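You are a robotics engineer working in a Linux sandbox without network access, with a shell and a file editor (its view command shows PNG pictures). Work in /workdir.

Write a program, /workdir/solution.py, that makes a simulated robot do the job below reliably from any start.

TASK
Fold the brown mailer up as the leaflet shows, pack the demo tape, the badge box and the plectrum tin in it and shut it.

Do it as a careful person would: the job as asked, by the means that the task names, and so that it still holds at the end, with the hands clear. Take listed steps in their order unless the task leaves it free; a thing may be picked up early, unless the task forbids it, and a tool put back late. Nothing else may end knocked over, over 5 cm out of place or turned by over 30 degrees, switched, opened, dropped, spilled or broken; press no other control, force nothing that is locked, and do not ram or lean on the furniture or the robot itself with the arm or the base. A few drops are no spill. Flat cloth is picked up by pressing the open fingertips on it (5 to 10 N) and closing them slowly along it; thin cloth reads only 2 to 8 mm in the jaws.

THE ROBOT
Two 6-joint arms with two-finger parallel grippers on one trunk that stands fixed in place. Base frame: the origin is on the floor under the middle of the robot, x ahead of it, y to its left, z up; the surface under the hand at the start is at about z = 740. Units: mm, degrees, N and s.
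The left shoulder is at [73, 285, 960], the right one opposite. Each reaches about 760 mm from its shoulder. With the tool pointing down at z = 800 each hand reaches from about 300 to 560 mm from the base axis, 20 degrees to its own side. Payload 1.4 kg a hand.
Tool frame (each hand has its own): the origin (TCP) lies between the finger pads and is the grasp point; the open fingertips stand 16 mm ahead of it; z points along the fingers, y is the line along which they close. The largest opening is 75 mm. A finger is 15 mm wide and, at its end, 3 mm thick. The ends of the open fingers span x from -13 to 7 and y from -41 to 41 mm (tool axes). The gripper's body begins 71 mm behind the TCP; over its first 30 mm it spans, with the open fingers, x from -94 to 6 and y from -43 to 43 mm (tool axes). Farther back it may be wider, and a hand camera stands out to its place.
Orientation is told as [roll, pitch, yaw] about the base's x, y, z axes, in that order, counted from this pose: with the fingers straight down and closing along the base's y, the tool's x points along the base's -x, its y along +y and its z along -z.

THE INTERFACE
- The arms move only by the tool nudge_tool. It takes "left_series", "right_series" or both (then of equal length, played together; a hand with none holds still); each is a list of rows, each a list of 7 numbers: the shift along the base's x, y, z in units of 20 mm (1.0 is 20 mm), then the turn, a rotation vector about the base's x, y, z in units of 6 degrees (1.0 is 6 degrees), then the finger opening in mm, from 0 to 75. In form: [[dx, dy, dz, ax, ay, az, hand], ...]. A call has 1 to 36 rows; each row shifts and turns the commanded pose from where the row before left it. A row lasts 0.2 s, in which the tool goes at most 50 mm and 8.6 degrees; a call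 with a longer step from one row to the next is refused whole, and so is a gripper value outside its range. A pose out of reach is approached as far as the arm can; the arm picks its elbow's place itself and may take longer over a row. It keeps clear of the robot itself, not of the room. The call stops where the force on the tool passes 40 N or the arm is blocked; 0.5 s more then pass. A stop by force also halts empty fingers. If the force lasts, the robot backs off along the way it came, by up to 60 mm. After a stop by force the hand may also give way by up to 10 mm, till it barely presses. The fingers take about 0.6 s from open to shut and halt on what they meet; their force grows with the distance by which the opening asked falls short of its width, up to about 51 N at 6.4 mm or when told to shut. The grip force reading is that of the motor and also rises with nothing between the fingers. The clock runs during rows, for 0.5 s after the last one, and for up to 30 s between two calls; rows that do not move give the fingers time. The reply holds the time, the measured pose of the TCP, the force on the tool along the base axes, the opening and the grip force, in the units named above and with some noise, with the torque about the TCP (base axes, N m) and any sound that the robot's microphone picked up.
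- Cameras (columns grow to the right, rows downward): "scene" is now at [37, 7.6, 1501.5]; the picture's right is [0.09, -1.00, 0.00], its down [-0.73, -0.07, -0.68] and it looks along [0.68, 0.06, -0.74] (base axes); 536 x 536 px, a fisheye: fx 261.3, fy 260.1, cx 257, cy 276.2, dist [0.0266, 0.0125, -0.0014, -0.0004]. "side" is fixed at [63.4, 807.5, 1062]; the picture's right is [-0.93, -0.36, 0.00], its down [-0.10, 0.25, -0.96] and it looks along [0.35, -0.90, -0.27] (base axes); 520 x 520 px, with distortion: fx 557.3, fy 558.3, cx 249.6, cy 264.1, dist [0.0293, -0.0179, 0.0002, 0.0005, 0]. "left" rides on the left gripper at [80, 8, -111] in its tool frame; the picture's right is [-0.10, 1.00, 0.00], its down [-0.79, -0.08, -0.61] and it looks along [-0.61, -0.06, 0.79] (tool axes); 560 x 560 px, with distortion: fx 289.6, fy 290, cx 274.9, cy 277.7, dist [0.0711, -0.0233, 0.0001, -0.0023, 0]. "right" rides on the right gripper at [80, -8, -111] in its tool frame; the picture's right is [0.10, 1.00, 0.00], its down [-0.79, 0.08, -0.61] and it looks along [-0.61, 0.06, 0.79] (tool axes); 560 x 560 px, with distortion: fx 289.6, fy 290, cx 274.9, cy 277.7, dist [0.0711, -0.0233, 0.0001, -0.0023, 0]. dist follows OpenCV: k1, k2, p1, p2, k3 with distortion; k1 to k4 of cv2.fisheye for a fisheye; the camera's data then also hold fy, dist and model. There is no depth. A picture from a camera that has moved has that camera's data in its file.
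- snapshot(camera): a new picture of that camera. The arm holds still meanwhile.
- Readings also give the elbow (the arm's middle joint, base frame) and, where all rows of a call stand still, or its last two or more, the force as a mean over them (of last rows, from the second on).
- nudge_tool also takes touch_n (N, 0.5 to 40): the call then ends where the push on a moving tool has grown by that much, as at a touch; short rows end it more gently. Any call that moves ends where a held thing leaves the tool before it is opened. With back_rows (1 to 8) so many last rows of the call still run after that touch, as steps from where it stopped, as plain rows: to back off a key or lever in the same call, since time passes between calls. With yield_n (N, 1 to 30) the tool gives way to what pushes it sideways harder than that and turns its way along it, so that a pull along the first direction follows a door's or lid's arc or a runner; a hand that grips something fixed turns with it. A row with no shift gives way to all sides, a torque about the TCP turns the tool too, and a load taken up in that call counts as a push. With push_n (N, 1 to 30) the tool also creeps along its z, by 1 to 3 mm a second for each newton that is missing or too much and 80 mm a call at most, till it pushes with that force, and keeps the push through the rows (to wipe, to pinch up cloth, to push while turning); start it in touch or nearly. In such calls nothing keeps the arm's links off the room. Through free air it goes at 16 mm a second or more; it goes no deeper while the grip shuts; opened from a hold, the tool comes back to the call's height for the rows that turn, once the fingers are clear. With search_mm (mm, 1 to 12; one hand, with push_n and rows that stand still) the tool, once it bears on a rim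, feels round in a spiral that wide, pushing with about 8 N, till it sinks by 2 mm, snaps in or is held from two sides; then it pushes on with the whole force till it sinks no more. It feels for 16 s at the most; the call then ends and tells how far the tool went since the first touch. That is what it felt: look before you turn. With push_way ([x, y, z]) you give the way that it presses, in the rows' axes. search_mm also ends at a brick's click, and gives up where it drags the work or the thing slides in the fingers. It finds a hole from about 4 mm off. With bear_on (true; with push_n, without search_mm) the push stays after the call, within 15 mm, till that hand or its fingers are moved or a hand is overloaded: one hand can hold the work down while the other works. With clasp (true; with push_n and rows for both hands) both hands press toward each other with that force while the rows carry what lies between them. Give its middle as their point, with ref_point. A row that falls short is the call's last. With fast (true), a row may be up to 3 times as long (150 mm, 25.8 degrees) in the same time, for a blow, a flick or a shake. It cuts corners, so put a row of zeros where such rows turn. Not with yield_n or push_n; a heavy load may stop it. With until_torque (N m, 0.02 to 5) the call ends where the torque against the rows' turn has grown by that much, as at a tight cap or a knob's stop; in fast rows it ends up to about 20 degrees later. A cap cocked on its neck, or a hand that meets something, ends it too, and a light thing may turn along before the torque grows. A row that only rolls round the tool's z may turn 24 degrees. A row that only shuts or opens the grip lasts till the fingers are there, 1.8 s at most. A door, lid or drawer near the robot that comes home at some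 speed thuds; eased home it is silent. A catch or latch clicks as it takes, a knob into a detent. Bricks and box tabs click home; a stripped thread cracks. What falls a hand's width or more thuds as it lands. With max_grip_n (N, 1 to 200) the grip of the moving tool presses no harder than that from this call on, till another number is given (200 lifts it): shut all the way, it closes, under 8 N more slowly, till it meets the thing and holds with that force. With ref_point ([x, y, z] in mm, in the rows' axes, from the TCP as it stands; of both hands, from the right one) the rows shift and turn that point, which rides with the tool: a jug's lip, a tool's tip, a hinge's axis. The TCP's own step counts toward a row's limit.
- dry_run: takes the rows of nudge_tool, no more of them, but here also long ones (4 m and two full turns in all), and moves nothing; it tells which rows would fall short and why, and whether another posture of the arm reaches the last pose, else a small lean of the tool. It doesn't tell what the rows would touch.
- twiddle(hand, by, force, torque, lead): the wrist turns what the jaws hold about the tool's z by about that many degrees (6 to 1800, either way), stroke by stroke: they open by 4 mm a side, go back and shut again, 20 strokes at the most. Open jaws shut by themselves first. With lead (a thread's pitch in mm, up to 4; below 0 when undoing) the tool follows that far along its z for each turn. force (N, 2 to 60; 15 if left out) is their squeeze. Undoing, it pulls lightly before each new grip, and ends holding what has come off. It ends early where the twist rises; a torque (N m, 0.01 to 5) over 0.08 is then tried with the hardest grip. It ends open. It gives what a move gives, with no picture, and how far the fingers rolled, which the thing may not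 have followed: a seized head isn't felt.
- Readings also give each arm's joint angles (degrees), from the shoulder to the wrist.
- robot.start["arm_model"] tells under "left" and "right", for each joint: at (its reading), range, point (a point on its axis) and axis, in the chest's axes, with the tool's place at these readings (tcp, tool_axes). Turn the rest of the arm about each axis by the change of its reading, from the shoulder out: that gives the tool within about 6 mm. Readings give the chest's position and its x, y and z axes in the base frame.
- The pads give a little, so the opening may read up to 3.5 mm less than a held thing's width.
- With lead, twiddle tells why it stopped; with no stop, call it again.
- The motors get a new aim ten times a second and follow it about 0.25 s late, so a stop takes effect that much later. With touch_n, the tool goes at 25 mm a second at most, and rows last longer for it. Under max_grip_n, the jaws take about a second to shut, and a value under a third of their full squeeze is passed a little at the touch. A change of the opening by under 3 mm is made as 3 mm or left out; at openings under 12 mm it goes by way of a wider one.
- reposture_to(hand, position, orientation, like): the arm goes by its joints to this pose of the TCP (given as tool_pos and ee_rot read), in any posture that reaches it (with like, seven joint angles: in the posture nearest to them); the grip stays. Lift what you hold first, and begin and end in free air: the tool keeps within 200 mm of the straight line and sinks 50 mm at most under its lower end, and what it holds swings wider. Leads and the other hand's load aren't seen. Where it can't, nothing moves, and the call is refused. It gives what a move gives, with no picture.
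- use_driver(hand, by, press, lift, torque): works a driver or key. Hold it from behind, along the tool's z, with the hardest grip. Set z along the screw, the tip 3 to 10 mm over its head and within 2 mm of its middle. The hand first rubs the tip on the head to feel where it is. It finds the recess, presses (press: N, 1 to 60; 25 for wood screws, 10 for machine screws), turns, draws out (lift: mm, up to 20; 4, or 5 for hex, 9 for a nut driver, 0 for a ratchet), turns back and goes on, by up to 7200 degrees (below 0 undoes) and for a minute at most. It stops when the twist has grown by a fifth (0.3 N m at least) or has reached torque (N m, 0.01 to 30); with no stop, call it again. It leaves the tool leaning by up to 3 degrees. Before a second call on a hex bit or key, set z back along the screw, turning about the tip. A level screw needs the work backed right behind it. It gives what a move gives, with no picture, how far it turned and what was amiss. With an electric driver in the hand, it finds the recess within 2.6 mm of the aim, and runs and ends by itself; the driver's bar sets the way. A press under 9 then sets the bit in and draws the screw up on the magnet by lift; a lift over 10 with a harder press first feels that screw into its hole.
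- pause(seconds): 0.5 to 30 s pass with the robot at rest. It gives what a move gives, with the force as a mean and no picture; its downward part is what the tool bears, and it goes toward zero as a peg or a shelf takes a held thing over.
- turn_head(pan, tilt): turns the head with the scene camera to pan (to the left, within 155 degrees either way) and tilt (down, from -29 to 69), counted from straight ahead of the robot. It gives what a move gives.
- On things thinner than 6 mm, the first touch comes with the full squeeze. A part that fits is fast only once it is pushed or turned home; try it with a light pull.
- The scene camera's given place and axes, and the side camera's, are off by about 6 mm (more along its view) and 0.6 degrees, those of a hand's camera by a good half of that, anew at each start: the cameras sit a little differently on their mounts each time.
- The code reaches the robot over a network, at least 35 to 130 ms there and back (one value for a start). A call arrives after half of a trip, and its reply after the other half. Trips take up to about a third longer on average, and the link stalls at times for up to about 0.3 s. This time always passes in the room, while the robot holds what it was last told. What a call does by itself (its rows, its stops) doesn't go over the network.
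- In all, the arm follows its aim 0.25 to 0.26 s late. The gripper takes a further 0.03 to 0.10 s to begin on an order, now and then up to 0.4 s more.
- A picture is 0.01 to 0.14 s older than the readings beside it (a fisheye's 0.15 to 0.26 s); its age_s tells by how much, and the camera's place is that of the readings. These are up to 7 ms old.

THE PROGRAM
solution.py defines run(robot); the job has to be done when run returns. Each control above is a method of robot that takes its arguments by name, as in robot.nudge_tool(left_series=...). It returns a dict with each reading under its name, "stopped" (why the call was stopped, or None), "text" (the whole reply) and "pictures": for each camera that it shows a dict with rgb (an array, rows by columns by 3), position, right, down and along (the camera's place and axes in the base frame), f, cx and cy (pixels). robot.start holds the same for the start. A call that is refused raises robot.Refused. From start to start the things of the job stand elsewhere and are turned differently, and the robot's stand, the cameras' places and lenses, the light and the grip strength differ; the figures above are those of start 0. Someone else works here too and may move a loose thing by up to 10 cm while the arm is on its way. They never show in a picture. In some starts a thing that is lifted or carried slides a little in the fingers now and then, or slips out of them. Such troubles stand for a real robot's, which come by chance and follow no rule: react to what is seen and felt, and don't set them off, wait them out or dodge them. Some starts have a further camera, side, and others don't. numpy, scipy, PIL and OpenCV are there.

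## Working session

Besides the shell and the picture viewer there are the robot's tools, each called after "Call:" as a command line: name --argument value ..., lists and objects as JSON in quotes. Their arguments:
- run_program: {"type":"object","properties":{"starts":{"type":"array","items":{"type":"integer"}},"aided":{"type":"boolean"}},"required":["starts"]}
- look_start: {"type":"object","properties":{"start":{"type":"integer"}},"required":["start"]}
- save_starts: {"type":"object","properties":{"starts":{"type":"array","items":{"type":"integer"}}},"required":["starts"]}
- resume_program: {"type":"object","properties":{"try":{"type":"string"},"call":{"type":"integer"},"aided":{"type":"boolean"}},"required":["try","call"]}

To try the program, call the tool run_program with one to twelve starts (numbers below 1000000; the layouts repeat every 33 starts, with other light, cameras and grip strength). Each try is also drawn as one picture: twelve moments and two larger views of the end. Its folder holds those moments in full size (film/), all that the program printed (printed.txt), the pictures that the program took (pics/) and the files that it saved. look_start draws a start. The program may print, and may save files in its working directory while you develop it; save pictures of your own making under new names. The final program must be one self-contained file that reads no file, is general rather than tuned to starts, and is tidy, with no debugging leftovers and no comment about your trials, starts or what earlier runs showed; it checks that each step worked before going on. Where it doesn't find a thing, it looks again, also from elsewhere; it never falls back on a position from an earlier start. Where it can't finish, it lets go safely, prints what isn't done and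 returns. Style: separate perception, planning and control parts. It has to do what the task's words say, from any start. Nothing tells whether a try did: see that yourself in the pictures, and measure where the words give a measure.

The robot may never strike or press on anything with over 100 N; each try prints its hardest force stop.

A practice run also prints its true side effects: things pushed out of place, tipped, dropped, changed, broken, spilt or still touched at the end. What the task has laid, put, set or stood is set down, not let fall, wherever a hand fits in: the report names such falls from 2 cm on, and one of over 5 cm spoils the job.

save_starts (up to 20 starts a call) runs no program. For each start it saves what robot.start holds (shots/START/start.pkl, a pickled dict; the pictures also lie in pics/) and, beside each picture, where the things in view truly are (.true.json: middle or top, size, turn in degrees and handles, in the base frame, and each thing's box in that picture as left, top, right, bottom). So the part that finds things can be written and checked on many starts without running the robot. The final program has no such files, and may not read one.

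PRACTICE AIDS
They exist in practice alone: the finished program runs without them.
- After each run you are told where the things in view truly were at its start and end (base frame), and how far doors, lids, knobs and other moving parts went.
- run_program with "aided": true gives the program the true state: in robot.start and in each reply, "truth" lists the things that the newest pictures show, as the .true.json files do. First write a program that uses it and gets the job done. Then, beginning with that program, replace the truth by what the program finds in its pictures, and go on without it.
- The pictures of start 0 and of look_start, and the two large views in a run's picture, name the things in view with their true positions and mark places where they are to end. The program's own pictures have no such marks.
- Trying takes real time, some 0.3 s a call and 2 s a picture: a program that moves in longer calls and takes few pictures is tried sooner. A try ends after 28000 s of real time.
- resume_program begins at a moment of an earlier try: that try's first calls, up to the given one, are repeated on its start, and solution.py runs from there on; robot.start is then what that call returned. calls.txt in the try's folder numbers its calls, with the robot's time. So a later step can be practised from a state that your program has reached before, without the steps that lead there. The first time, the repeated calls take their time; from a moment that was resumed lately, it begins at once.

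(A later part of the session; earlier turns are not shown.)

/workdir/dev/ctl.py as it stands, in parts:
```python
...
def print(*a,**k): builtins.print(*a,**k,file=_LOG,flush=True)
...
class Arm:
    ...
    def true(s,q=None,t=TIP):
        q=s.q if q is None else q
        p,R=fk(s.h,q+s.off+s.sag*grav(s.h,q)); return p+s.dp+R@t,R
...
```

```bash
cd /workdir; ls; ls dev tools; wc -l dev/*.py; cat mk.sh last.sh show.sh; cat dev/geo.py dev/ctl.py
```

```text
__pycache__
dev
last.sh
mk.sh
pics
runs
shots
show.sh
solution.py
start0
tmp
tools
dev:
base.py
cam.py
ctl.py
e1.py
e2.py
e3.py
e4.py
e5.py
e6.py
e7.py
e8.py
e9.py
flat.py
geo.py
kin.py
kin_.py
st.py

tools:
chk.py
common.py
kin0.py
mont.py
ortho.py
summ.py
   52 dev/base.py
   32 dev/cam.py
  137 dev/ctl.py
   35 dev/e1.py
   21 dev/e2.py
   32 dev/e3.py
   27 dev/e4.py
   40 dev/e5.py
   25 dev/e6.py
   30 dev/e7.py
    8 dev/e8.py
   13 dev/e9.py
   45 dev/flat.py
   41 dev/geo.py
   50 dev/kin.py
   37 dev/kin_.py
  191 dev/st.py
  816 total
cd /workdir; cat dev/kin_.py dev/cam.py dev/geo.py dev/ctl.py "$@" > solution.py; python3 -m py_compile solution.py
ls -d /workdir/runs/* | sort | tail -${1:-1} | head -1
cd /workdir; R=$(sh last.sh); cut -c1-260 $R/log.txt | tail -${3:-80}; python3 tools/mont.py tmp/m.png ${1:-4} ${2:-0.75} $(ls $R/pics/*png | grep -v 000_ | tail -${4:-16})
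def V(*a): return np.array(a,float)
def unit(v): return np.asarray(v,float)/np.linalg.norm(v)
def turn(axis,a): return Rot.from_rotvec(np.radians(a)*unit(axis)).as_matrix()
TABLE=740.; CARD=2.7; UP=V(0,0,1)
def both(half): return half+[(-x,y) for x,y in half[::-1]]
PANELS={'base':(None,None,0,both([(90.5,-56.5),(90.5,56.5)])),
 'front':('base',(0,-1),56.5,both([(3.6,-120.7),(6.7,-122.8),(9.5,-129.5),(86.3,-129.5),(86.3,-56.5)])),
 'back':('base',(0,1),56.5,both([(86.3,56.5),(86.3,129.5)])),
 'lid':('back',(0,1),129.5,both([(80,129.5),(80,239)])),
 'flap':('lid',(0,1),239,both([(75,239),(75,282.5),(70,297),(60,303),(52,304.2)]))}
for s in (1,-1):
    for name,parent,d,poly in (
        ('fear','front',87.5,[(87.5,-128),(114.3,-125.8),(139.5,-112),(139.5,-64.3),(135.8,-60.3),(87.5,-60.3)]),
        ('bear','back',87.5,[(87.5,128),(114.3,125.8),(139.5,112),(139.5,64.3),(135.8,60.3),(87.5,60.3)]),
        ('outer','base',90.5,[(90.5,-58),(164,-58),(164,58),(90.5,58)]),
        ('top',('outer',s),164,[(164,-55),(170.5,-55),(170.5,55),(164,55)]),
        ('inner',('top',s),170.5,[(170.5,-54),(242.5,-51),(242.5,-41),(244.5,-38.5),(244.5,-21),(242.5,-19),(242.5,19),(244.5,21),(244.5,38.5),(242.5,41),(242.5,51),(170.5,54)]),
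        ('wing','lid',80,[(80,133.8),(90,135.5),(100,139),(111,146),(122.5,155.8),(133.8,168.8),(142.6,180.5),(142.6,212),(80,232.5)])):
        PANELS[name,s]=(parent,(s,0),d,[(s*x,y) for x,y in poly])
class Mailer:
    def __init__(s,x,y,yaw,ang=None):
        s.pos=V(x,y,TABLE+CARD/2); s.yaw=yaw; s.R=Rz(yaw); s.ang={k:0. for k in PANELS}; s.ang.update(ang or {})
    def bent(s,ang):
        m=Mailer(0,0,s.yaw,{**s.ang,**ang}); m.pos,m.R=s.pos,s.R; return m
    def tipped(s,k,a,lift=0):
        _,u,d,_=PANELS[k]; m=s.bent({}); o=s.at('base',*(d*V(*u))); T=turn(np.cross(UP,s.way('base',*u)),a)
        m.R=T@s.R; m.pos=o+T@(s.pos-o)+UP*lift; return m
    def frame(s,k='base'):
        parent,u,d,_=PANELS[k]
        if parent is None: return s.R,s.pos
        R,p=s.frame(parent); u=V(*u,0); T=turn(np.cross(u,UP),s.ang[k])
        return R@T,p+R@(d*u-T@(d*u))
    def at(s,k,x,y,z=0):
        R,p=s.frame(k); return p+R@V(x,y,z)
    def way(s,k,x,y,z=0): return s.frame(k)[0]@V(x,y,z)
    def pinch(s,k,xy,back,cam):
        z=-unit(s.way(k,*back)); x=s.way(k,*cam); x=unit(x-z*(x@z))
        return s.at(k,*xy),np.c_[x,np.cross(z,x),z]
def hand(back,cam):
    z=-unit(back); x=unit(cam-z*(np.asarray(cam)@z)); return np.c_[x,np.cross(z,x),z]
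def cs(a): return np.cos(np.radians(a)),np.sin(np.radians(a))
import pickle,builtins,time,re
_LOG=open('log.txt','w')
def print(*a,**k): builtins.print(*a,**k,file=_LOG,flush=True)
np.set_printoptions(precision=1,suppress=True,linewidth=200)
def pose(r,h):
    return np.array(r[h+'_tool_pos']), Rot.from_euler('xyz',r[h+'_ee_rot'],degrees=True).as_matrix()@R0
def grav(h,q):
    p,R,P=fk(h,q,True); s=SG[h]; W=P[3]
    coms=[(P[0]+P[1])/2,(P[1]+P[2])/2,(P[2]+P[3])/2,W+R@[0,0,70]]; ms=[1.4,1.0,0.5,1.0]
    n=Rz(-s*q[0])@[0,1,0]; a5=Rz(-s*q[0])@Ry(q[1]+q[2]+q[3])@[-s,0,0]
    t=[0]
    for j in range(3): t.append(sum(np.cross(coms[k]-P[j],[0,0,-9.81*ms[k]])@n for k in range(j,4))/1000)
    t.append(np.cross(coms[3]-W,[0,0,-9.81])@a5/1000); t.append(0)
    return np.array(t)
def jac(h,q,t=(0,0,0)):
    p,R,P=fk(h,q,True); s=SG[h]; p=p+R@np.array(t,float)
    n=Rz(-s*q[0])@[0,1,0]; a5=Rz(-s*q[0])@Ry(q[1]+q[2]+q[3])@[-s,0,0]
    ax=np.array([[0,0,-s],n,n,n,a5,R@Rx(-90*s)@[0,1,0]]); at=np.array([[60,300*s,960],P[0],P[1],P[2],P[3],P[3]])
    return np.r_[np.cross(ax,p-at).T/1000,ax.T]
FRIC=V(.26,.7,.45,.35,.45,.4)
KP=V(85,85,85,11,11,11)
TIP=V(0,0,16); ZERO=np.zeros(3)
OTHER={'left':'right','right':'left'}; HAND={1:'left',-1:'right'}
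CAL31={'left':(V(0.01,1.30,-1.25,1.34,1.20,-0.57),V(0,-0.07,0.21,0.13,-0.12,0)),'right':(V(0,0.88,-0.28,1.43,1.26,1.60),V(0,0.01,0.01,0.63,0.03,0))}
class Halt(Exception): pass
class Way:
    def __init__(s,p,R,w=None,F=ZERO,M=ZERO,step=30,n=None,pad=0,free=False,at=None):
        if at is not None: M=M+np.cross(at-p,F)/1000
        s.p,s.R,s.w,s.load,s.step,s.n,s.pad,s.free=np.array(p,float),R,w,np.r_[F,M],step,n,pad,free
class Arm:
    def __init__(s,h,r):
        s.h=h; s.off,s.sag=CAL31[h]; s.dp=V(5,0,0); s.read(r); s.w=r[h+'_width']; s.reset(r)
    def reset(s,r):
        s.cmd=pose(r,s.h); s.goal=s.q.copy(); s.load=np.zeros(6); s.dir=np.zeros(6); s.tip=TIP
    def read(s,r):
        s.q=ik(s.h,*pose(r,s.h)); s.F=np.array(r[s.h+'_force']); s.M=np.array(r[s.h+'_ft_torque']); s.width=r[s.h+'_width']
    def true(s,q=None,t=TIP):
        q=s.q if q is None else q
        p,R=fk(s.h,q+s.off+s.sag*grav(s.h,q)); return p+s.dp+R@t,R
    def solve(s,p,R,t=TIP):
        q=ik(s.h,p-s.dp-R@t,R); return q-s.off-s.sag*grav(s.h,q-s.off)
    def plan(s,ways):
        out=[]
        for wp in ways:
            w0=s.w; w1=w0 if wp.w is None else wp.w; tip=lambda u: TIP+[0,wp.pad*(w0+(w1-w0)*u)/2,0]
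            qa=s.goal; p0,Ra=s.true(qa,tip(0)); rv=Rot.from_matrix(wp.R@Ra.T).as_rotvec()
            qb=s.solve(wp.p,wp.R,tip(1))
            n=wp.n or int(max(np.linalg.norm(wp.p-p0)/(45 if wp.free else wp.step),np.degrees(np.linalg.norm(rv))/7.5))+1
            for k in range(1,n+1):
                u=k/n
                q=qa+(qb-qa)*u if wp.free else s.solve(p0+(wp.p-p0)*u,Rot.from_rotvec(rv*u).as_matrix()@Ra,tip(u))
                s.dir=np.clip(s.dir+(q-s.goal)/.15,-1,1); s.goal=q
                out.append((q+FRIC*s.dir+np.degrees(jac(s.h,q,tip(u)).T@(s.load+(wp.load-s.load)*u)/KP),w0+(w1-w0)*u if wp.pad else w1))
            s.load,s.w,s.tip=wp.load,w1,tip(1)
        return out
    def poses(s,qs):
        out=[]; p0,Ra=s.cmd
        for p,R,w in qs:
            rv=Rot.from_matrix(R@Ra.T).as_rotvec(); n=int(max(np.linalg.norm(p-p0)/49.5,np.degrees(np.linalg.norm(rv))/8.55))+1
            out+=[(p0+(p-p0)*k/n,Rot.from_rotvec(rv*k/n).as_matrix()@Ra,w) for k in range(1,n+1)]; p0,Ra=p,R
        return out
    def rows(s,ps):
        out=[]
        for p,R,w in ps:
            out.append([float(x) for x in (*((p-s.cmd[0])/20),*(np.degrees(Rot.from_matrix(R@s.cmd[1].T).as_rotvec())/6),w)]); s.cmd=(p,R)
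        return out
NAMES={'front':'front wall','back':'back wall','lid':'lid','flap':'tuck flap'}
for s_,n_ in ((1,'right'),(-1,'left')):
    for k_,v_ in dict(fear='front ear',bear='back ear',outer='outer wall',top='wall top',inner='inner wall',wing='lid wing').items(): NAMES[k_,s_]=n_+' '+v_
def short(k): return k if isinstance(k,str) else k[0]+'+-'[k[1]<0]
class Bot:
    def __init__(s,robot):
        s.robot=robot; s.r=robot.start; s.n=0; s.T={}; s.arm={h:Arm(h,s.r) for h in SG}; s.note(s.r); s.t0=time.time(); s.states={}; s.mem={}
        if s.r['clock']>0:
            import glob
            for f in sorted(glob.glob('/workdir/runs/*/state.pkl'))[::-1]:
                st=pickle.load(open(f,'rb')); key=(s.r['clock'],tuple(s.r['left_tool_pos']),tuple(s.r['right_tool_pos']))
                k=sorted([k for k in st if abs(k[0]-key[0])<1.5 and np.allclose(k[1:],key[1:],atol=.8)],key=lambda k:abs(k[0]-key[0]))
                if k:
                    d=pickle.loads(st[k[0]]); s.n=d['n']; s.T=d['T']; s.mem=d.get('mem',{})
                    for h in SG: s.arm[h].__dict__.update(d[h])
                    print('resumed',f,s.n); break
    def keep(s):
        s.states[(s.r['clock'],tuple(s.r['left_tool_pos']),tuple(s.r['right_tool_pos']))]=pickle.dumps(dict(n=s.n,T=s.T,mem=s.mem,**{h:s.arm[h].__dict__ for h in SG}))
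        pickle.dump(s.states,open('state.pkl','wb'))
    def note(s,r):
        for t in r.get('truth',[]): s.T[t['name'].replace('brown mailer ','')]=t
    def truth(s):
        t=s.T['brown mailer']
        return Mailer(*t['centre'][:2],t['yaw'],{k:s.T[n]['now'] for k,n in NAMES.items() if n in s.T})
    def tr(s):
        m=s.truth(); t=s.T['brown mailer']; seen={t['name'].replace('brown mailer ','') for t in s.r.get('truth',[])}
        a={short(k)+'?'*(NAMES[k] not in seen):round(v) for k,v in m.ang.items() if abs(v)>=.5}; old=getattr(s,'_a',{}); s._a=a
        return '[%d %d %d%s] '%(*m.pos[:2],m.yaw,' T%d'%t['tilt'] if t['tilt'] else '')+' '.join(f'{k}={v}' for k,v in a.items() if old.get(k)!=v)
    def do(s,h,ways,hold=0,**kw): return s.go(hold,kw,**{h:ways})
    def go(s,hold=0,kw={},**ways):
        todo={h:[(*fk(h,q),w) for q,w in s.arm[h].plan(ws)] for h,ws in ways.items()}; rows=ways; bad=[]; extra=hold
        for h in todo:
            for p,R,w in todo[h]:
                c=p+R@V(88,0,-122)
                if c[0]<185 and c[2]<872 and abs(c[1])<420: bad=['CAM',c]
        while todo:
            todo={h:s.arm[h].poses(ps) for h,ps in todo.items()}; n=max(map(len,todo.values()))+extra; extra=0
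            todo={h:ps+ps[-1:]*(n-len(ps)) for h,ps in todo.items()}; before={h:(*a.cmd,a.w) for h,a in s.arm.items()}
            s.r=s.robot.nudge_tool(**{h+'_series':s.arm[h].rows(ps[:36]) for h,ps in todo.items()},**kw); s.n+=1; stop=s.r['stopped']
            bad+=[l[-110:] for l in s.r['text'].split('\n') if 'reach' in l or 'ound' in l or 'heard' in l or 'click' in l]
            if 'out of reach' in s.r['text'] or stop and 'held thing' not in stop: break
            k=36
            if stop:
                k=min(int(re.search(r'row (\d+)',stop).group(1)),n); bad.append(f'left@{k}')
                todo={h:todo[h][k:] or todo[h][-1:] if h in todo else [before[h]] for h in SG}
                for h,a in s.arm.items(): a.cmd=pose(s.r,h)
                if len(bad)>12: break
            else: todo={h:ps[k:] for h,ps in todo.items() if ps[k:]}
        s.note(s.r)
        for h,a in s.arm.items(): a.read(s.r)
        m=s.truth(); I=lambda v:'('+','.join('%.0f'%x for x in v)+')'
        out=[]
        for h in rows:
            a=s.arm[h]; p,R=a.true(t=a.tip); pg,Rg=a.true(a.goal,a.tip); loc=lambda v:v@Rz(m.yaw)
            out.append(f'{h[0]}{I(loc(p-m.pos))} F{I(loc(a.F))} e{I(loc(p-pg))} r{I(loc(np.degrees(Rot.from_matrix(R@Rg.T).as_rotvec())))} w{a.width:.1f}')
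        print(s.n,*out,s.tr(),(s.r['stopped'] or '')[:200],bad or '')
        if s.r['stopped'] or 'out of reach' in s.r['text']:
            for h in SG: s.arm[h].reset(s.r)
        s.keep()
        if (s.r['stopped'] and 'held thing' not in s.r['stopped']) or 'out of reach' in s.r['text']: raise Halt
        return s.r
    def snap(s,cam):
        r=s.robot.snapshot(camera=cam); s.n+=1; s.note(r); return r
    def rest(s,t):
        s.r=s.robot.pause(seconds=t); s.n+=1; s.note(s.r); print(s.n,'rest',t,s.tr()); s.keep()
    def done(s):
        s._a={}; print('END',s.tr(),'real %.0f sim %.0f'%(time.time()-s.t0,s.r['clock']))
def aim(h,p,tilt=0,roll=0):
    a=np.degrees(np.arctan2(p[1]-300*SG[h],p[0]-60))
    return (np.array(p,float),Rz(a)@Ry(-tilt)@R0@Rz(roll))
def park(h,w=None): return Way(*aim(h,[300,SG[h]*360,950]),w=w,free=True)
```

```bash
cd /workdir; cat dev/st.py dev/e8.py; cat dev/kin_.py dev/cam.py
```

```text
def fit(h,p,R): return margin(h,p-R@TIP,R)
def rise(b,h,z=900,w=None):
    p,R=b.arm[h].true(b.arm[h].goal)
    return [Way(p,R,n=2)]*bool(b.arm[h].load.any())+[Way(V(p[0],p[1],max(p[2],z)),R,w=w)]
def item_truth(b,name):
    t=b.T[name]; return V(*t['centre'][:2],TABLE),t['yaw'],t['size']
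def carry(b,h,name,to,to_yaw):
    p,yaw,size=item_truth(b,name); z=max(size[2]-25,4); best=(-1e9,)
    for k in (0,180) if size[0]>70 else (0,90,180,270):
        for lean in range(-40,41,10):
            for flip in (0,180):
                G=Rz(k)@Ry(lean)@R0; Ra,Rb=Rz(yaw)@G,Rz(to_yaw+flip)@G
                s=min(min(fit(h,q+UP*u,R) for q,R in ((p,Ra),(to,Rb)) for u in (z,z+90)),20)-abs(lean)/10-3*(k%180>0)
                if s>best[0]: best=(s,Ra,Rb)
    s,Ra,Rb=best; print('carry',name,s); p=p+UP*z; to=to+UP*z
    b.do(h,[Way(p+UP*90,Ra,75,free=True),Way(p+UP*20,Ra),Way(p,Ra,step=8)],2)
    b.do(h,[Way(p,Ra,0,n=1)],max_grip_n=20)
    b.do(h,[Way(p+UP*90,Ra),Way(to+UP*90,Rb,free=True),Way(to+UP*15,Rb),Way(to,Rb,step=5)],2)
    b.do(h,[Way(to,Rb,75,n=3),Way(to+UP*90,Rb),park(h)],max_grip_n=200)
def press(b,h,p,R,force=22,w=0):
    b.do(h,[Way(p+UP*100,R,w,free=True),Way(p+UP*10,R),Way(p,R,step=4),Way(p,R,F=-force*UP,n=3)],1)
def wrap(a): return (a+180)%360-180
POCKETS=[((0,-125),(0,-1),(-1,1))]+[((s*x,y),(s*u,v),k) for s in (1,-1) for (x,y),(u,v),k in (((145,-63),(.7,-.7),0),((145,63),(.7,.7),0),((103,134),(.97,.25),0),((81,240),(.8,.6),0))]
def shove(b,m,x,y,yaw):
    def between(u): return Mailer(m.pos[0]+(x-m.pos[0])*u,m.pos[1]+(y-m.pos[1])*u,m.yaw+wrap(yaw-m.yaw)*u)
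    def spot(h,k,u,out=0):
        p=between(u).at('base',*(V(*k[0])+out*V(*k[1])),-CARD/2); r=np.hypot(p[0]-60,p[1]-300*SG[h])
        return aim(h,p,np.interp(r,(420,600),(8,35)))
    def rate(a,c,end):
        d=unit(V(*a[0])-V(*c[0]))
        if min(d@a[1],-d@c[1])<.7: return -1e9
        out=20
        for u in (0,end/2,end):
            (p,R),(q,S)=spot('left',a,u),spot('right',c,u)
            out=min(out,fit('left',p+UP*70,R),fit('right',q+UP*70,S),(min(p[0],q[0])-250)/2,(p[1]-q[1]-150)/4)
        return out+20*end if out>8 else out-100
    a,c,end=max(((a,c,e) for a in POCKETS for c in POCKETS if a!=c for e in (1,.7,.4)),key=lambda k:rate(*k))
    print('shove',a[0],c[0],end,rate(a,c,end))
    use={'left':a,'right':c}; n=int(end*max(abs(wrap(yaw-m.yaw))/5,np.hypot(x-m.pos[0],y-m.pos[1])/15))+2
    def at(h,u,out,z=0,**k): p,R=spot(h,use[h],u,out); return Way(p+UP*z,R,**k)
    b.go(1,**{h:[at(h,0,18,70,w=0,free=True),at(h,0,18,10),at(h,0,18,F=-3*UP,step=4)] for h in SG})
    b.go(1,**{h:[at(h,0,-8,F=-3*UP,step=8)] for h in SG})
    b.go(2,**{h:[at(h,end*k/n,-8,F=-3*UP,n=1) for k in range(1,n+1)] for h in SG})
    b.go(**{h:[at(h,end,8,n=2),at(h,end,10,100)] for h in SG})

class Edge:
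    """poses of the outer finger's pad at the free edge of a flat-lying flap"""
    def __init__(s,m,root,edge,along,cam):
        _,u,d,_=PANELS[root]; s.u=m.way('base',*u); s.L=edge-d; s.cam=cam
        s.o=m.at('base',*(V(*u)*d+along),-CARD/2); s.pad=np.sign(s.tool(0)[:,1]@s.u)
    def tool(s,t): c,n=cs(t); return hand(c*UP+n*s.u,s.cam)
    def at(s,a,dr,t,f=0,fp=0,z=0,**k):
        c,n=cs(a); rad=c*s.u+n*UP
        return Way(s.o+(s.L+dr)*rad+UP*z,s.tool(t),F=-f*rad+fp*(c*UP-n*s.u),pad=s.pad,**k)
def flick(b,h,e,push,load,top):
    b.do(h,[e.at(0,14,10,z=80,w=75,free=True)])
    for i in range(4):
        b.do(h,[e.at(0,14,10,z=14,step=20),e.at(0,12,10,z=-1.5,step=5),e.at(0,0,10,2,z=-1.5,step=6),e.at(0,0,10,push,z=-1,n=2)],1)
        b.do(h,[e.at(top*k/4,0,10,push,load*min(k/2.5,1),n=1) for k in (1,2,3,4)])
        a=b.arm[h]; r=np.linalg.norm(a.true(t=a.tip)[0]-e.o)
        if r>e.L-13:
            b.do(h,[e.at(top*.6,0,10,push*.7,load/2,n=1),e.at(top*.25,0,10,push/3,n=1),e.at(top*.25,16,10,n=2)]); return True
        b.do(h,[e.at(top,16,10,n=2)])
    return False
def front_wall(b,sg):
    m=b.truth(); hl,h=HAND[sg],HAND[-sg]; x=-sg*30
    c,n=cs(40)
    press(b,hl,m.at('base',x,-5,1.35),hand(m.way('base',-.25*sg*n,n,c),V(-1,0,0)))
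    m=b.truth(); e=Edge(m,'front',129.5,V(x,0),m.way('base',-sg,0))
    flick(b,h,e,7,4.5,33)
    b.do(h,[e.at(0,14,50,z=6),e.at(0,8,50,z=1,step=5),e.at(0,-8,50,1,z=1,step=6)])
    nrm=lambda a:m.bent({'front':a}).way('front',0,0,1)
    def held(a,r=48,lean=0,**k):
        c,n=cs(lean); return Way(*m.bent({'front':a}).pinch('front',(x,-56.5-r),(-sg*n,-c),(-sg,0)),**k)
    b.do(h,[e.at(10,-12,50,2,2),e.at(25,-18,50,2,4),held(42,pad=e.pad,F=4*nrm(42),step=8)])
    b.do(h,[held(48,pad=e.pad,w=0,F=3*nrm(48),n=5)],2)
    b.do(h,[held(a,F=3*nrm(a)) for a in (60,70)])
    b.do(hl,rise(b,hl,800)+[park(hl)])
    hinge=m.way('base',-1,0)
    for a in (90,110,125,135,143):
        b.do(h,[held(a,lean=np.interp(a,(70,140),(0,20)),F=-UP*np.interp(a,(110,135,143),(6,7,15)),M=.25*hinge*(a<130))],1)
    b.rest(4)
    b.do(h,[held(a,lean=np.interp(a,(70,140),(0,20)),F=-2*UP) for a in (125,110,90)],1)
    p,R=b.arm[h].true(b.arm[h].goal)
    b.do(h,[Way(p,R,50,n=3),Way(p+UP*60,R)]); b.snap(h)
def grab(b,h,p,R,w=50,out=60,free=True):
    b.do(h,[Way(p-R[:,2]*out,R,w,free=free),Way(p,R,step=15)],1)
    b.do(h,[Way(p,R,0,n=1)])
    return b.arm[h].width>1.2
def let_go(b,h,out=60,w=50):
    p,R=b.arm[h].true(b.arm[h].goal)
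    return [Way(p,R,n=2)]*bool(b.arm[h].load.any())+[Way(p,R,w,n=3),Way(p-out*R[:,2],R)]
def lid_pinch(m,sg): c,n=cs(35); return m.pinch('lid',(-sg*104,197),(-sg*n,c),(-sg,0))
def back_scoop(b,sg):
    m=b.truth(); h,hl=HAND[sg],HAND[-sg]
    anchor=lambda m,**k:Way(*m.pinch('front',(-sg*20,-104.5),(-.2*sg,-1),(-sg,0)),**k)
    w=anchor(m); grab(b,hl,w.p,w.R)
    m=Mailer(410,-95*sg,(-22,202)[sg<0],m.ang)
    R=lid_pinch(m.bent({'back':45}),sg)[1]; pad=np.sign(-R[2,1])
    def under(y,z,**k): return Way(m.at('lid',-sg*100,y,z-CARD/2),R,pad=pad,**k)
    b.go(1,**{hl:[anchor(m,step=15),anchor(m.tipped(('outer',sg),12),F=UP,n=4)],h:[under(275,90,w=75,free=True)]})
    b.do(h,[under(262,22),under(255,13,step=8),under(205,13,step=15)],1)
    b.do(hl,[anchor(m,n=4),anchor(m,n=1)]+[anchor(m,w=50,n=3),Way(anchor(m).p+60*UP,anchor(m).R)])
    back_over(b,sg,m)
def back_over(b,sg,m):
    h,hl=HAND[sg],HAND[-sg]; c,n=cs(10)
    press(b,hl,m.at('base',0,-20,1.35),hand(m.way('base',-.2*sg,-n,c),m.way('base',-sg,0)))
    m=b.truth(); R=lid_pinch(m.bent({'back':45}),sg)[1]; pad=np.sign(-R[2,1])
    def bend(a,l,down=0,**k):
        mm=m.bent({'back':a,'lid':l}); top=mm.at('back',-sg*90,129.5)
        Mb=min(.004*a+.03,.22); Ml=np.clip(.004*l,-.2,.2)
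        F=(Mb-Ml)/.073*mm.way('back',0,0,1) if a<=115 else -UP*(Mb-Ml)/.073/cs(180-a)[0]
        return Way(*lid_pinch(mm,sg),F=F-down*(UP if a>115 else mm.way('back',0,1)),M=Ml*m.way('base',1,0),at=top,**k)
    b.do(h,[Way(lid_pinch(m.bent({'back':a,'lid':a*.35}),sg)[0],R,pad=pad) for a in (10,22)]+[bend(35,12,pad=pad),bend(38,10,pad=pad,w=0,n=5)],2)
    for a,l,d in ((55,-5,1),(75,-24,2),(95,-46,3),(110,-62,3),(122,-74,1)):
        b.do(h,[bend(a,l,d)],1)
    b.do(hl,rise(b,hl,850)+[park(hl)])
    for a,l,d in ((130,-90,0),(140,-76,4),(146,-70,8)):
        b.do(h,[bend(a,l,d)],1)
    b.rest(4)
    b.do(h,[Way(*lid_pinch(m.bent({'back':a,'lid':l}),sg),F=-2*UP) for a,l in ((130,-66),(110,-58),(85,-48))],1)
    b.do(h,let_go(b,h)); b.snap(h); b.snap('scene')
def move_box(b,x,y,yaw):
    for _ in range(4):
        m=b.truth(); dy=wrap(yaw-m.yaw)
        if abs(dy)<4 and np.hypot(x-m.pos[0],y-m.pos[1])<12: return
        def at(k,u):
            h,cam,lean=k; c,n=cs(lean)
            return Mailer(m.pos[0]+(x-m.pos[0])*u,m.pos[1]+(y-m.pos[1])*u,m.yaw+dy*u,m.ang).pinch('front',(0,-104.5),(n,-c),(cam,0))
        def rate(k,end):
            p,R=at(k,0); q,S=at(k,end)
            out=min([fit(k[0],*at(k,end*u)) for u in (0,.5,1)]+[fit(k[0],p-60*R[:,2],R),fit(k[0],q-60*S[:,2],S)])
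            return min(out,25)+30*end-abs(k[2])/10 if out>12 else out-100
        k,end=max((((h,cam,lean),end) for h in SG for cam in (1,-1) for lean in (-20,0,20) for end in (1,.75,.5,.3)),key=lambda k:rate(*k))
        print('move',k,end,rate(k,end)); h=k[0]; grab(b,h,*at(k,0)); n=int(end*abs(dy)/10)+2
        b.do(h,[Way(*at(k,end*u/n),F=.5*UP,step=15) for u in range(1,n+1)],2)
        b.do(h,let_go(b,h)+[park(h)])
def hold_flap(b,s):
    m=b.truth(); press(b,HAND[s*-1],m.at('base',s*200,-20,1.35),hand(m.way('base',.2*s,-.1,1),V(-1,0,0)),18)
def ear(b,k,s,top=152,wait=3):
    m=b.truth(); h=HAND[-s]; sy,cam,lean,wall=((-1,-1,10,'front'),(1,1,22,'back'))[k=='bear']; c,n=cs(lean); a0=m.ang[k,s]
    def held(a,w=90,r=105):
        return m.bent({(k,s):a,wall:w}).pinch((k,s),(s*120,sy*r),(s*n,sy*c),(s*cam,0))
    a1=max(a0,15); R=held(a1)[1]; p=held(a0,m.ang[wall],108)[0]+m.way('base',0,sy*3)
    b.do(h,[Way(p+UP*70,R,40,free=True),Way(p,R,step=15)],1)
    b.do(h,[Way(*held(a1),w=0,n=5)],2)
    if b.arm[h].width<1.2: raise Halt
    b.do(h,[Way(*held(u),n=1) for u in np.linspace(a1,top,21)[1:]],1)
    b.rest(wait)
    b.do(h,[Way(*held(u),n=1) for u in np.linspace(top,95,9)[1:]],1)
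    p,R=held(95)
    b.do(h,[Way(p,R,30,n=3),Way(p+UP*70,R)]); b.snap(h); print(b.tr())
def ears(b):
    for s in (1,-1):
        hold_flap(b,-s)
        if b.truth().ang['fear',s]<60: ear(b,'fear',s,wait=8)
        ear(b,'bear',s,wait=15 if s>0 else 3)
        b.go(**{HAND[-s]:[park(HAND[-s])],HAND[s]:rise(b,HAND[s],850)+[park(HAND[s])]})
    b.snap('scene')
def side_wall(b,s):
    m=b.truth(); h,hl=HAND[-s],HAND[s]; c,n=cs(20)
    if m.ang['inner',-s]>60: anchor=lambda m,**k:Way(m.at('base',-s*87.3,-5,42),hand(m.way('base',0,-n,c),m.way('base',0,-1)),**k); w=anchor(m)
    else:
        anchor=lambda m,**k:Way(*m.bent({'back':85,('bear',-s):90}).pinch(('bear',-s),(-s*117,105),(-s*n,c),(-s,0)),**k)
        w=anchor(m); w.p=m.at(('bear',-s),-s*117,105)
    if not grab(b,hl,w.p,w.R,40): raise Halt
    m=Mailer(385,0,-90,m.ang)
    def tool(t,f=18): c,n=cs(f); return hand(m.way('base',s*cs(t)[1],-n*cs(t)[0],c*cs(t)[0]),m.way('base',0,-1))
    def under(x,z,**k): return Way(m.at('base',s*x,-5,z),tool(55),**k)
    b.go(1,**{hl:[anchor(m,step=12),anchor(m.tipped(('outer',-s),9),n=4,M=.1*m.way('base',0,-s))],h:[under(275,80,w=0,free=True)]})
    b.do(h,[under(262,22),under(255,14,step=8),under(217,14,step=15)],1)
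    b.do(hl,[anchor(m,n=4),anchor(m,F=-12*UP,n=2)])
    m=b.truth()
    shape=lambda a,f,g=None:m.bent({('outer',s):a,('top',s):min(f*.7,70),('inner',s):f-min(f*.7,70)})
    def push(a,f,t,force,y=-5,lean=18,**k):
        mm=shape(a,f); return Way(mm.at(('inner',s),s*215.5,y,-CARD),tool(t,lean),F=force*mm.way(('inner',s),0,0,1),**k)
    pad=np.sign(tool(0)[:,1]@m.way('base',-s,0))
    b.do(h,[push(20,12,55,.5),push(42,15,50,1,5,25),push(66,16,38,1.2,15,35),push(85,22,25,1.2,22,45,w=56,pad=pad,n=6)],1)
    b.do(h,[push(*k,22,45,pad=pad) for k in ((89,48,16,1.5),(89,70,10,2.5))],1)
    def roll(beta,r,t=0,gap=0,force=3):
        cb,sb=cs(beta); x=84.5-r*cb-1.35*sb
        return Way(m.at('base',s*x,22,76-r*sb+1.35*cb),tool(t,45),92+gap-x,F=-force*cb*UP,pad=pad,n=3)
    b.do(h,[roll(3,42,6,4),roll(20,42,3,1),roll(40,44),roll(58,50)],1)
    def at(z,w,f=0,**k): return Way(m.at('base',s*(91.8-max(w,9)/2),22,z),tool(0,45),w,F=-f*UP,at=m.at('base',s*87,-40,75),**k)
    b.do(h,[at(24,24,2,n=4),at(18,24,6,n=3)],1)
    b.do(h,[at(17,16,12,n=4)],2); b.snap(h)
    b.do(h,[at(16,8.5,14,n=4)],2)
    b.do(h,[at(16,8.5,22,n=4)],2)
    b.do(h,[at(16,0,22,n=4)],2); b.snap(h)
    b.do(h,[at(17,0,0,n=3),at(18,30,n=3),at(95,30)]); b.snap(h); print(b.tr())
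    b.go(**{h:[park(h)],hl:let_go(b,hl,70,35)+[park(hl)]}); b.snap('scene'); print(b.tr())
def run(robot):
    b=Bot(robot)
    try: job(b)
    except Halt: b.snap('left'); b.snap('right'); b.snap('scene')
    b.done()
def job(b):
    side_wall(b,-1)
    if b.truth().ang['outer',-1]>80: side_wall(b,1)
import numpy as np
from scipy.spatial.transform import Rotation as Rot
R0=np.diag([-1.,1,-1])
def Rx(a): return Rot.from_euler('x',a,degrees=True).as_matrix()
def Ry(a): return Rot.from_euler('y',a,degrees=True).as_matrix()
def Rz(a): return Rot.from_euler('z',a,degrees=True).as_matrix()
SG={'left':1,'right':-1}
LIM=np.array([[-148,173],[-88,118],[2,175],[-88,88],[2,178],[-118,118]],float)
def fk(h,q,all=False):
    s=SG[h]
    R=Rz(-s*q[0]); p=np.array([60,300*s,960.])+R@[20,0,0]; P=[p]
    R=R@Ry(q[1]); p=p+R@[0,0,264]; P.append(p)
    R=R@Ry(q[2]); p=p+R@[-60,0,245]; P.append(p)
    R=R@Ry(q[3]); p=p+R@[0,0,74]; P.append(p)
    R=R@Rx(-s*q[4])@Ry(q[5])@Rx(90*s)
    p=p+R@[44,0,166.3]
    return (p,R,P) if all else (p,R)
def ik(h,p,R):
    s=SG[h]
    W=p-R@[44,0,166.3]
    d=W[:2]-[60,300*s]; a=np.degrees(np.arctan2(d[1],d[0])); r=np.hypot(*d)-20
    L=Rz(-a)@R; z=L[:,2]
    pitch=np.degrees(np.arctan2(z[0],z[2]))%360
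    q5=np.degrees(np.arctan2(np.hypot(z[0],z[2]),-s*z[1]))
    M=(Ry(pitch)@Rx(-s*q5)).T@L@Rx(-90*s)
    q6=np.degrees(np.arctan2(M[0,2],M[0,0]))
    x=r-74*np.sin(np.radians(pitch)); y=W[2]-960-74*np.cos(np.radians(pitch))
    l1=264;l2=np.hypot(60,245); c=(x*x+y*y-l1*l1-l2*l2)/(2*l1*l2)
    if abs(c)>1: return None
    e=np.arccos(c)
    q2=np.degrees(np.arctan2(x,y)-np.arctan2(l2*np.sin(e),l1+l2*np.cos(e)))
    q3=np.degrees(e+np.arctan2(60,245))
    return np.array([-s*a,q2,q3,pitch-q2-q3,q5,q6])
def margin(h,p,R):
    q=ik(h,np.array(p,float),R)
    if q is None: return -99
    return min((q-LIM[:,0]).min(),(LIM[:,1]-q).min(), q[2]-14)
import cv2
class Cam:
    def __init__(s,pic):
        s.rgb=pic['rgb']; s.p=np.array(pic['position'],float)
        M=np.array([pic['right'],pic['down'],pic['along']],float).T
        u,_,v=np.linalg.svd(M); s.R=u@v
        s.f=np.array([pic['f'],pic.get('fy',pic['f'])]); s.c=np.array([pic['cx'],pic['cy']])
        s.d=np.array(pic.get('dist',np.zeros(5)),float); s.fish=pic.get('model')=='fisheye'
    def project(s,P):
        X=(np.asarray(P,float)-s.p)@s.R
        z=X[...,2]
        if s.fish:
            r=np.hypot(X[...,0],X[...,1])+1e-9; t=np.arctan2(r,z); t2=t*t; k=s.d
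            m=t*(1+t2*(k[0]+t2*(k[1]+t2*(k[2]+t2*k[3]))))/r
            uv=X[...,:2]*m[...,None]
        else:
            zz=np.maximum(z,1e-3); x=X[...,0]/zz; y=X[...,1]/zz; r2=x*x+y*y; k=s.d
            bad=(r2>2.6)|(z<1); r2=np.minimum(r2,2.6)
            m=1+r2*(k[0]+r2*(k[1]+r2*k[4]))
            uv=np.stack([x*m+2*k[2]*x*y+k[3]*(r2+2*x*x),y*m+k[2]*(r2+2*y*y)+2*k[3]*x*y],-1)
            uv[bad]=-9
        return uv*s.f+s.c
    def ray(s,uv):
        uv=np.asarray(uv,float).reshape(-1,1,2); K=np.array([[s.f[0],0,s.c[0]],[0,s.f[1],s.c[1]],[0,0,1]])
        n=(cv2.fisheye.undistortPoints(uv,K,s.d[:4]) if s.fish else cv2.undistortPoints(uv,K,s.d)).reshape(-1,2)
        d=np.c_[n,np.ones(len(n))]@s.R.T
        return d/np.linalg.norm(d,axis=1)[:,None]
    def onplane(s,uv,z):
        d=s.ray(uv); return s.p+d*((z-s.p[2])/d[:,2])[:,None]
    def sample(s,P,img=None):
        uv=s.project(P).astype(np.float32)
        return cv2.remap(s.rgb if img is None else img,uv[...,0],uv[...,1],cv2.INTER_CUBIC)
```

```bash
cd /workdir; ls runs | tail -8; ls tmp | head -80; python3 - <<'E'
import json
t=json.load(open('shots/31/pics/000_scene.true.json'))
print(type(t))
for x in (t if isinstance(t,list) else t['things'] if 'things' in t else t): print(x)
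E
```

```text
037_start31
038_start31
039_start31
040_start31
041_start31
042_start31
043_start31
044_start31
a.py
g.py
log.txt
m.png
m2.png
m3.png
p1.py
p2.py
p3.py
p4.py
<class 'dict'>
{'name': 'brown mailer', 'centre': [425.0, -23.0, 741.0], 'size': [181.0, 113.0, 3.0], 'yaw': -86.0, 'tilt': 0, 'foot_top_z': [740.0, 743.0], 'box': [175, 221, 236, 275]}
{'name': 'demo tape', 'centre': [535.0, 317.0, 775.0], 'size': [110.0, 17.0, 70.0], 'yaw': -55.0, 'tilt': 0, 'foot_top_z': [740.0, 810.0], 'box': [83, 239, 113, 275]}
{'name': 'brown mailer inside', 'top': [429.0, -23.0, 743.0], 'size': [137.0, 86.0], 'yaw': -86.0}
{'name': 'badge box', 'centre': [358.0, -341.0, 749.0], 'size': [58.0, 50.0, 18.0], 'yaw': 90.0, 'tilt': 0, 'foot_top_z': [740.0, 758.0], 'box': [289, 214, 312, 235]}
{'name': 'plectrum tin', 'centre': [563.0, -209.0, 748.0], 'size': [62.0, 42.0, 17.0], 'yaw': 96.0, 'tilt': 0, 'foot_top_z': [740.0, 757.0], 'box': [228, 186, 249, 202]}
{'name': 'brown mailer left front ear', 'centre': [326.0, 82.0, 741.0], 'handles': [[328.0, 102.0, 741.0]], 'moves': 'turns', 'axis': [1.0, 0.07, 0.0], 'pivot': [325.0, 57.0, 741.0], 'now': -0.0, 'shut_open': [90.0, 0.0], 'box': [171, 275, 194, 297]}
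{'name': 'brown mailer left outer wall', 'centre': [416.0, 104.0, 741.0], 'moves': 'turns', 'axis': [1.0, 0.07, 0.0], 'pivot': [419.0, 67.0, 741.0], 'now': -0.0, 'shut_open': [90.0, 0.0], 'box': [151, 247, 184, 286]}
{'name': 'brown mailer left wall top', 'centre': [413.0, 144.0, 741.0], 'moves': 'turns', 'axis': [1.0, 0.07, 0.0], 'pivot': [413.0, 140.0, 741.0], 'now': 0.0, 'shut_open': [90.0, 0.0], 'box': [150, 258, 163, 286]}
{'name': 'brown mailer front wall', 'centre': [333.0, -30.0, 741.0], 'moves': 'turns', 'axis': [-0.07, 1.0, 0.0], 'pivot': [369.0, -27.0, 741.0], 'now': -0.0, 'shut_open': [90.0, 0.0], 'box': [185, 248, 246, 294]}
{'name': 'brown mailer left inner wall', 'centre': [410.0, 183.0, 741.0], 'handles': [[408.0, 211.0, 741.0]], 'moves': 'turns', 'axis': [1.0, 0.07, 0.0], 'pivot': [413.0, 147.0, 741.0], 'now': 0.0, 'shut_open': [90.0, 0.0], 'box': [132, 258, 161, 295]}
{'name': 'brown mailer right front ear', 'centre': [342.0, -142.0, 741.0], 'handles': [[348.0, -161.0, 741.0]], 'moves': 'turns', 'axis': [-1.0, -0.07, 0.0], 'pivot': [338.0, -117.0, 741.0], 'now': -0.0, 'shut_open': [90.0, 0.0], 'box': [236, 242, 258, 265]}
{'name': 'brown mailer right inner wall', 'centre': [441.0, -229.0, 741.0], 'handles': [[443.0, -258.0, 741.0]], 'moves': 'turns', 'axis': [-1.0, -0.07, 0.0], 'pivot': [438.0, -193.0, 741.0], 'now': 0.0, 'shut_open': [90.0, 0.0], 'box': [241, 206, 276, 235]}
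{'name': 'brown mailer right wall top', 'centre': [438.0, -190.0, 741.0], 'moves': 'turns', 'axis': [-1.0, -0.07, 0.0], 'pivot': [437.0, -187.0, 741.0], 'now': 0.0, 'shut_open': [90.0, 0.0], 'box': [240, 213, 257, 237]}
{'name': 'brown mailer right outer wall', 'centre': [435.0, -150.0, 741.0], 'moves': 'turns', 'axis': [-1.0, -0.07, 0.0], 'pivot': [432.0, -114.0, 741.0], 'now': -0.0, 'shut_open': [90.0, 0.0], 'box': [220, 211, 257, 248]}
{'name': 'brown mailer left back ear', 'centre': [508.0, 96.0, 741.0], 'handles': [[503.0, 115.0, 741.0]], 'moves': 'turns', 'axis': [1.0, 0.07, 0.0], 'pivot': [512.0, 71.0, 741.0], 'now': 0.0, 'shut_open': [90.0, 0.0], 'box': [153, 231, 170, 253]}
{'name': 'brown mailer back wall', 'centre': [518.0, -16.0, 741.0], 'moves': 'turns', 'axis': [0.07, -1.0, 0.0], 'pivot': [482.0, -19.0, 741.0], 'now': -0.0, 'shut_open': [90.0, 0.0], 'box': [172, 207, 219, 244]}
```

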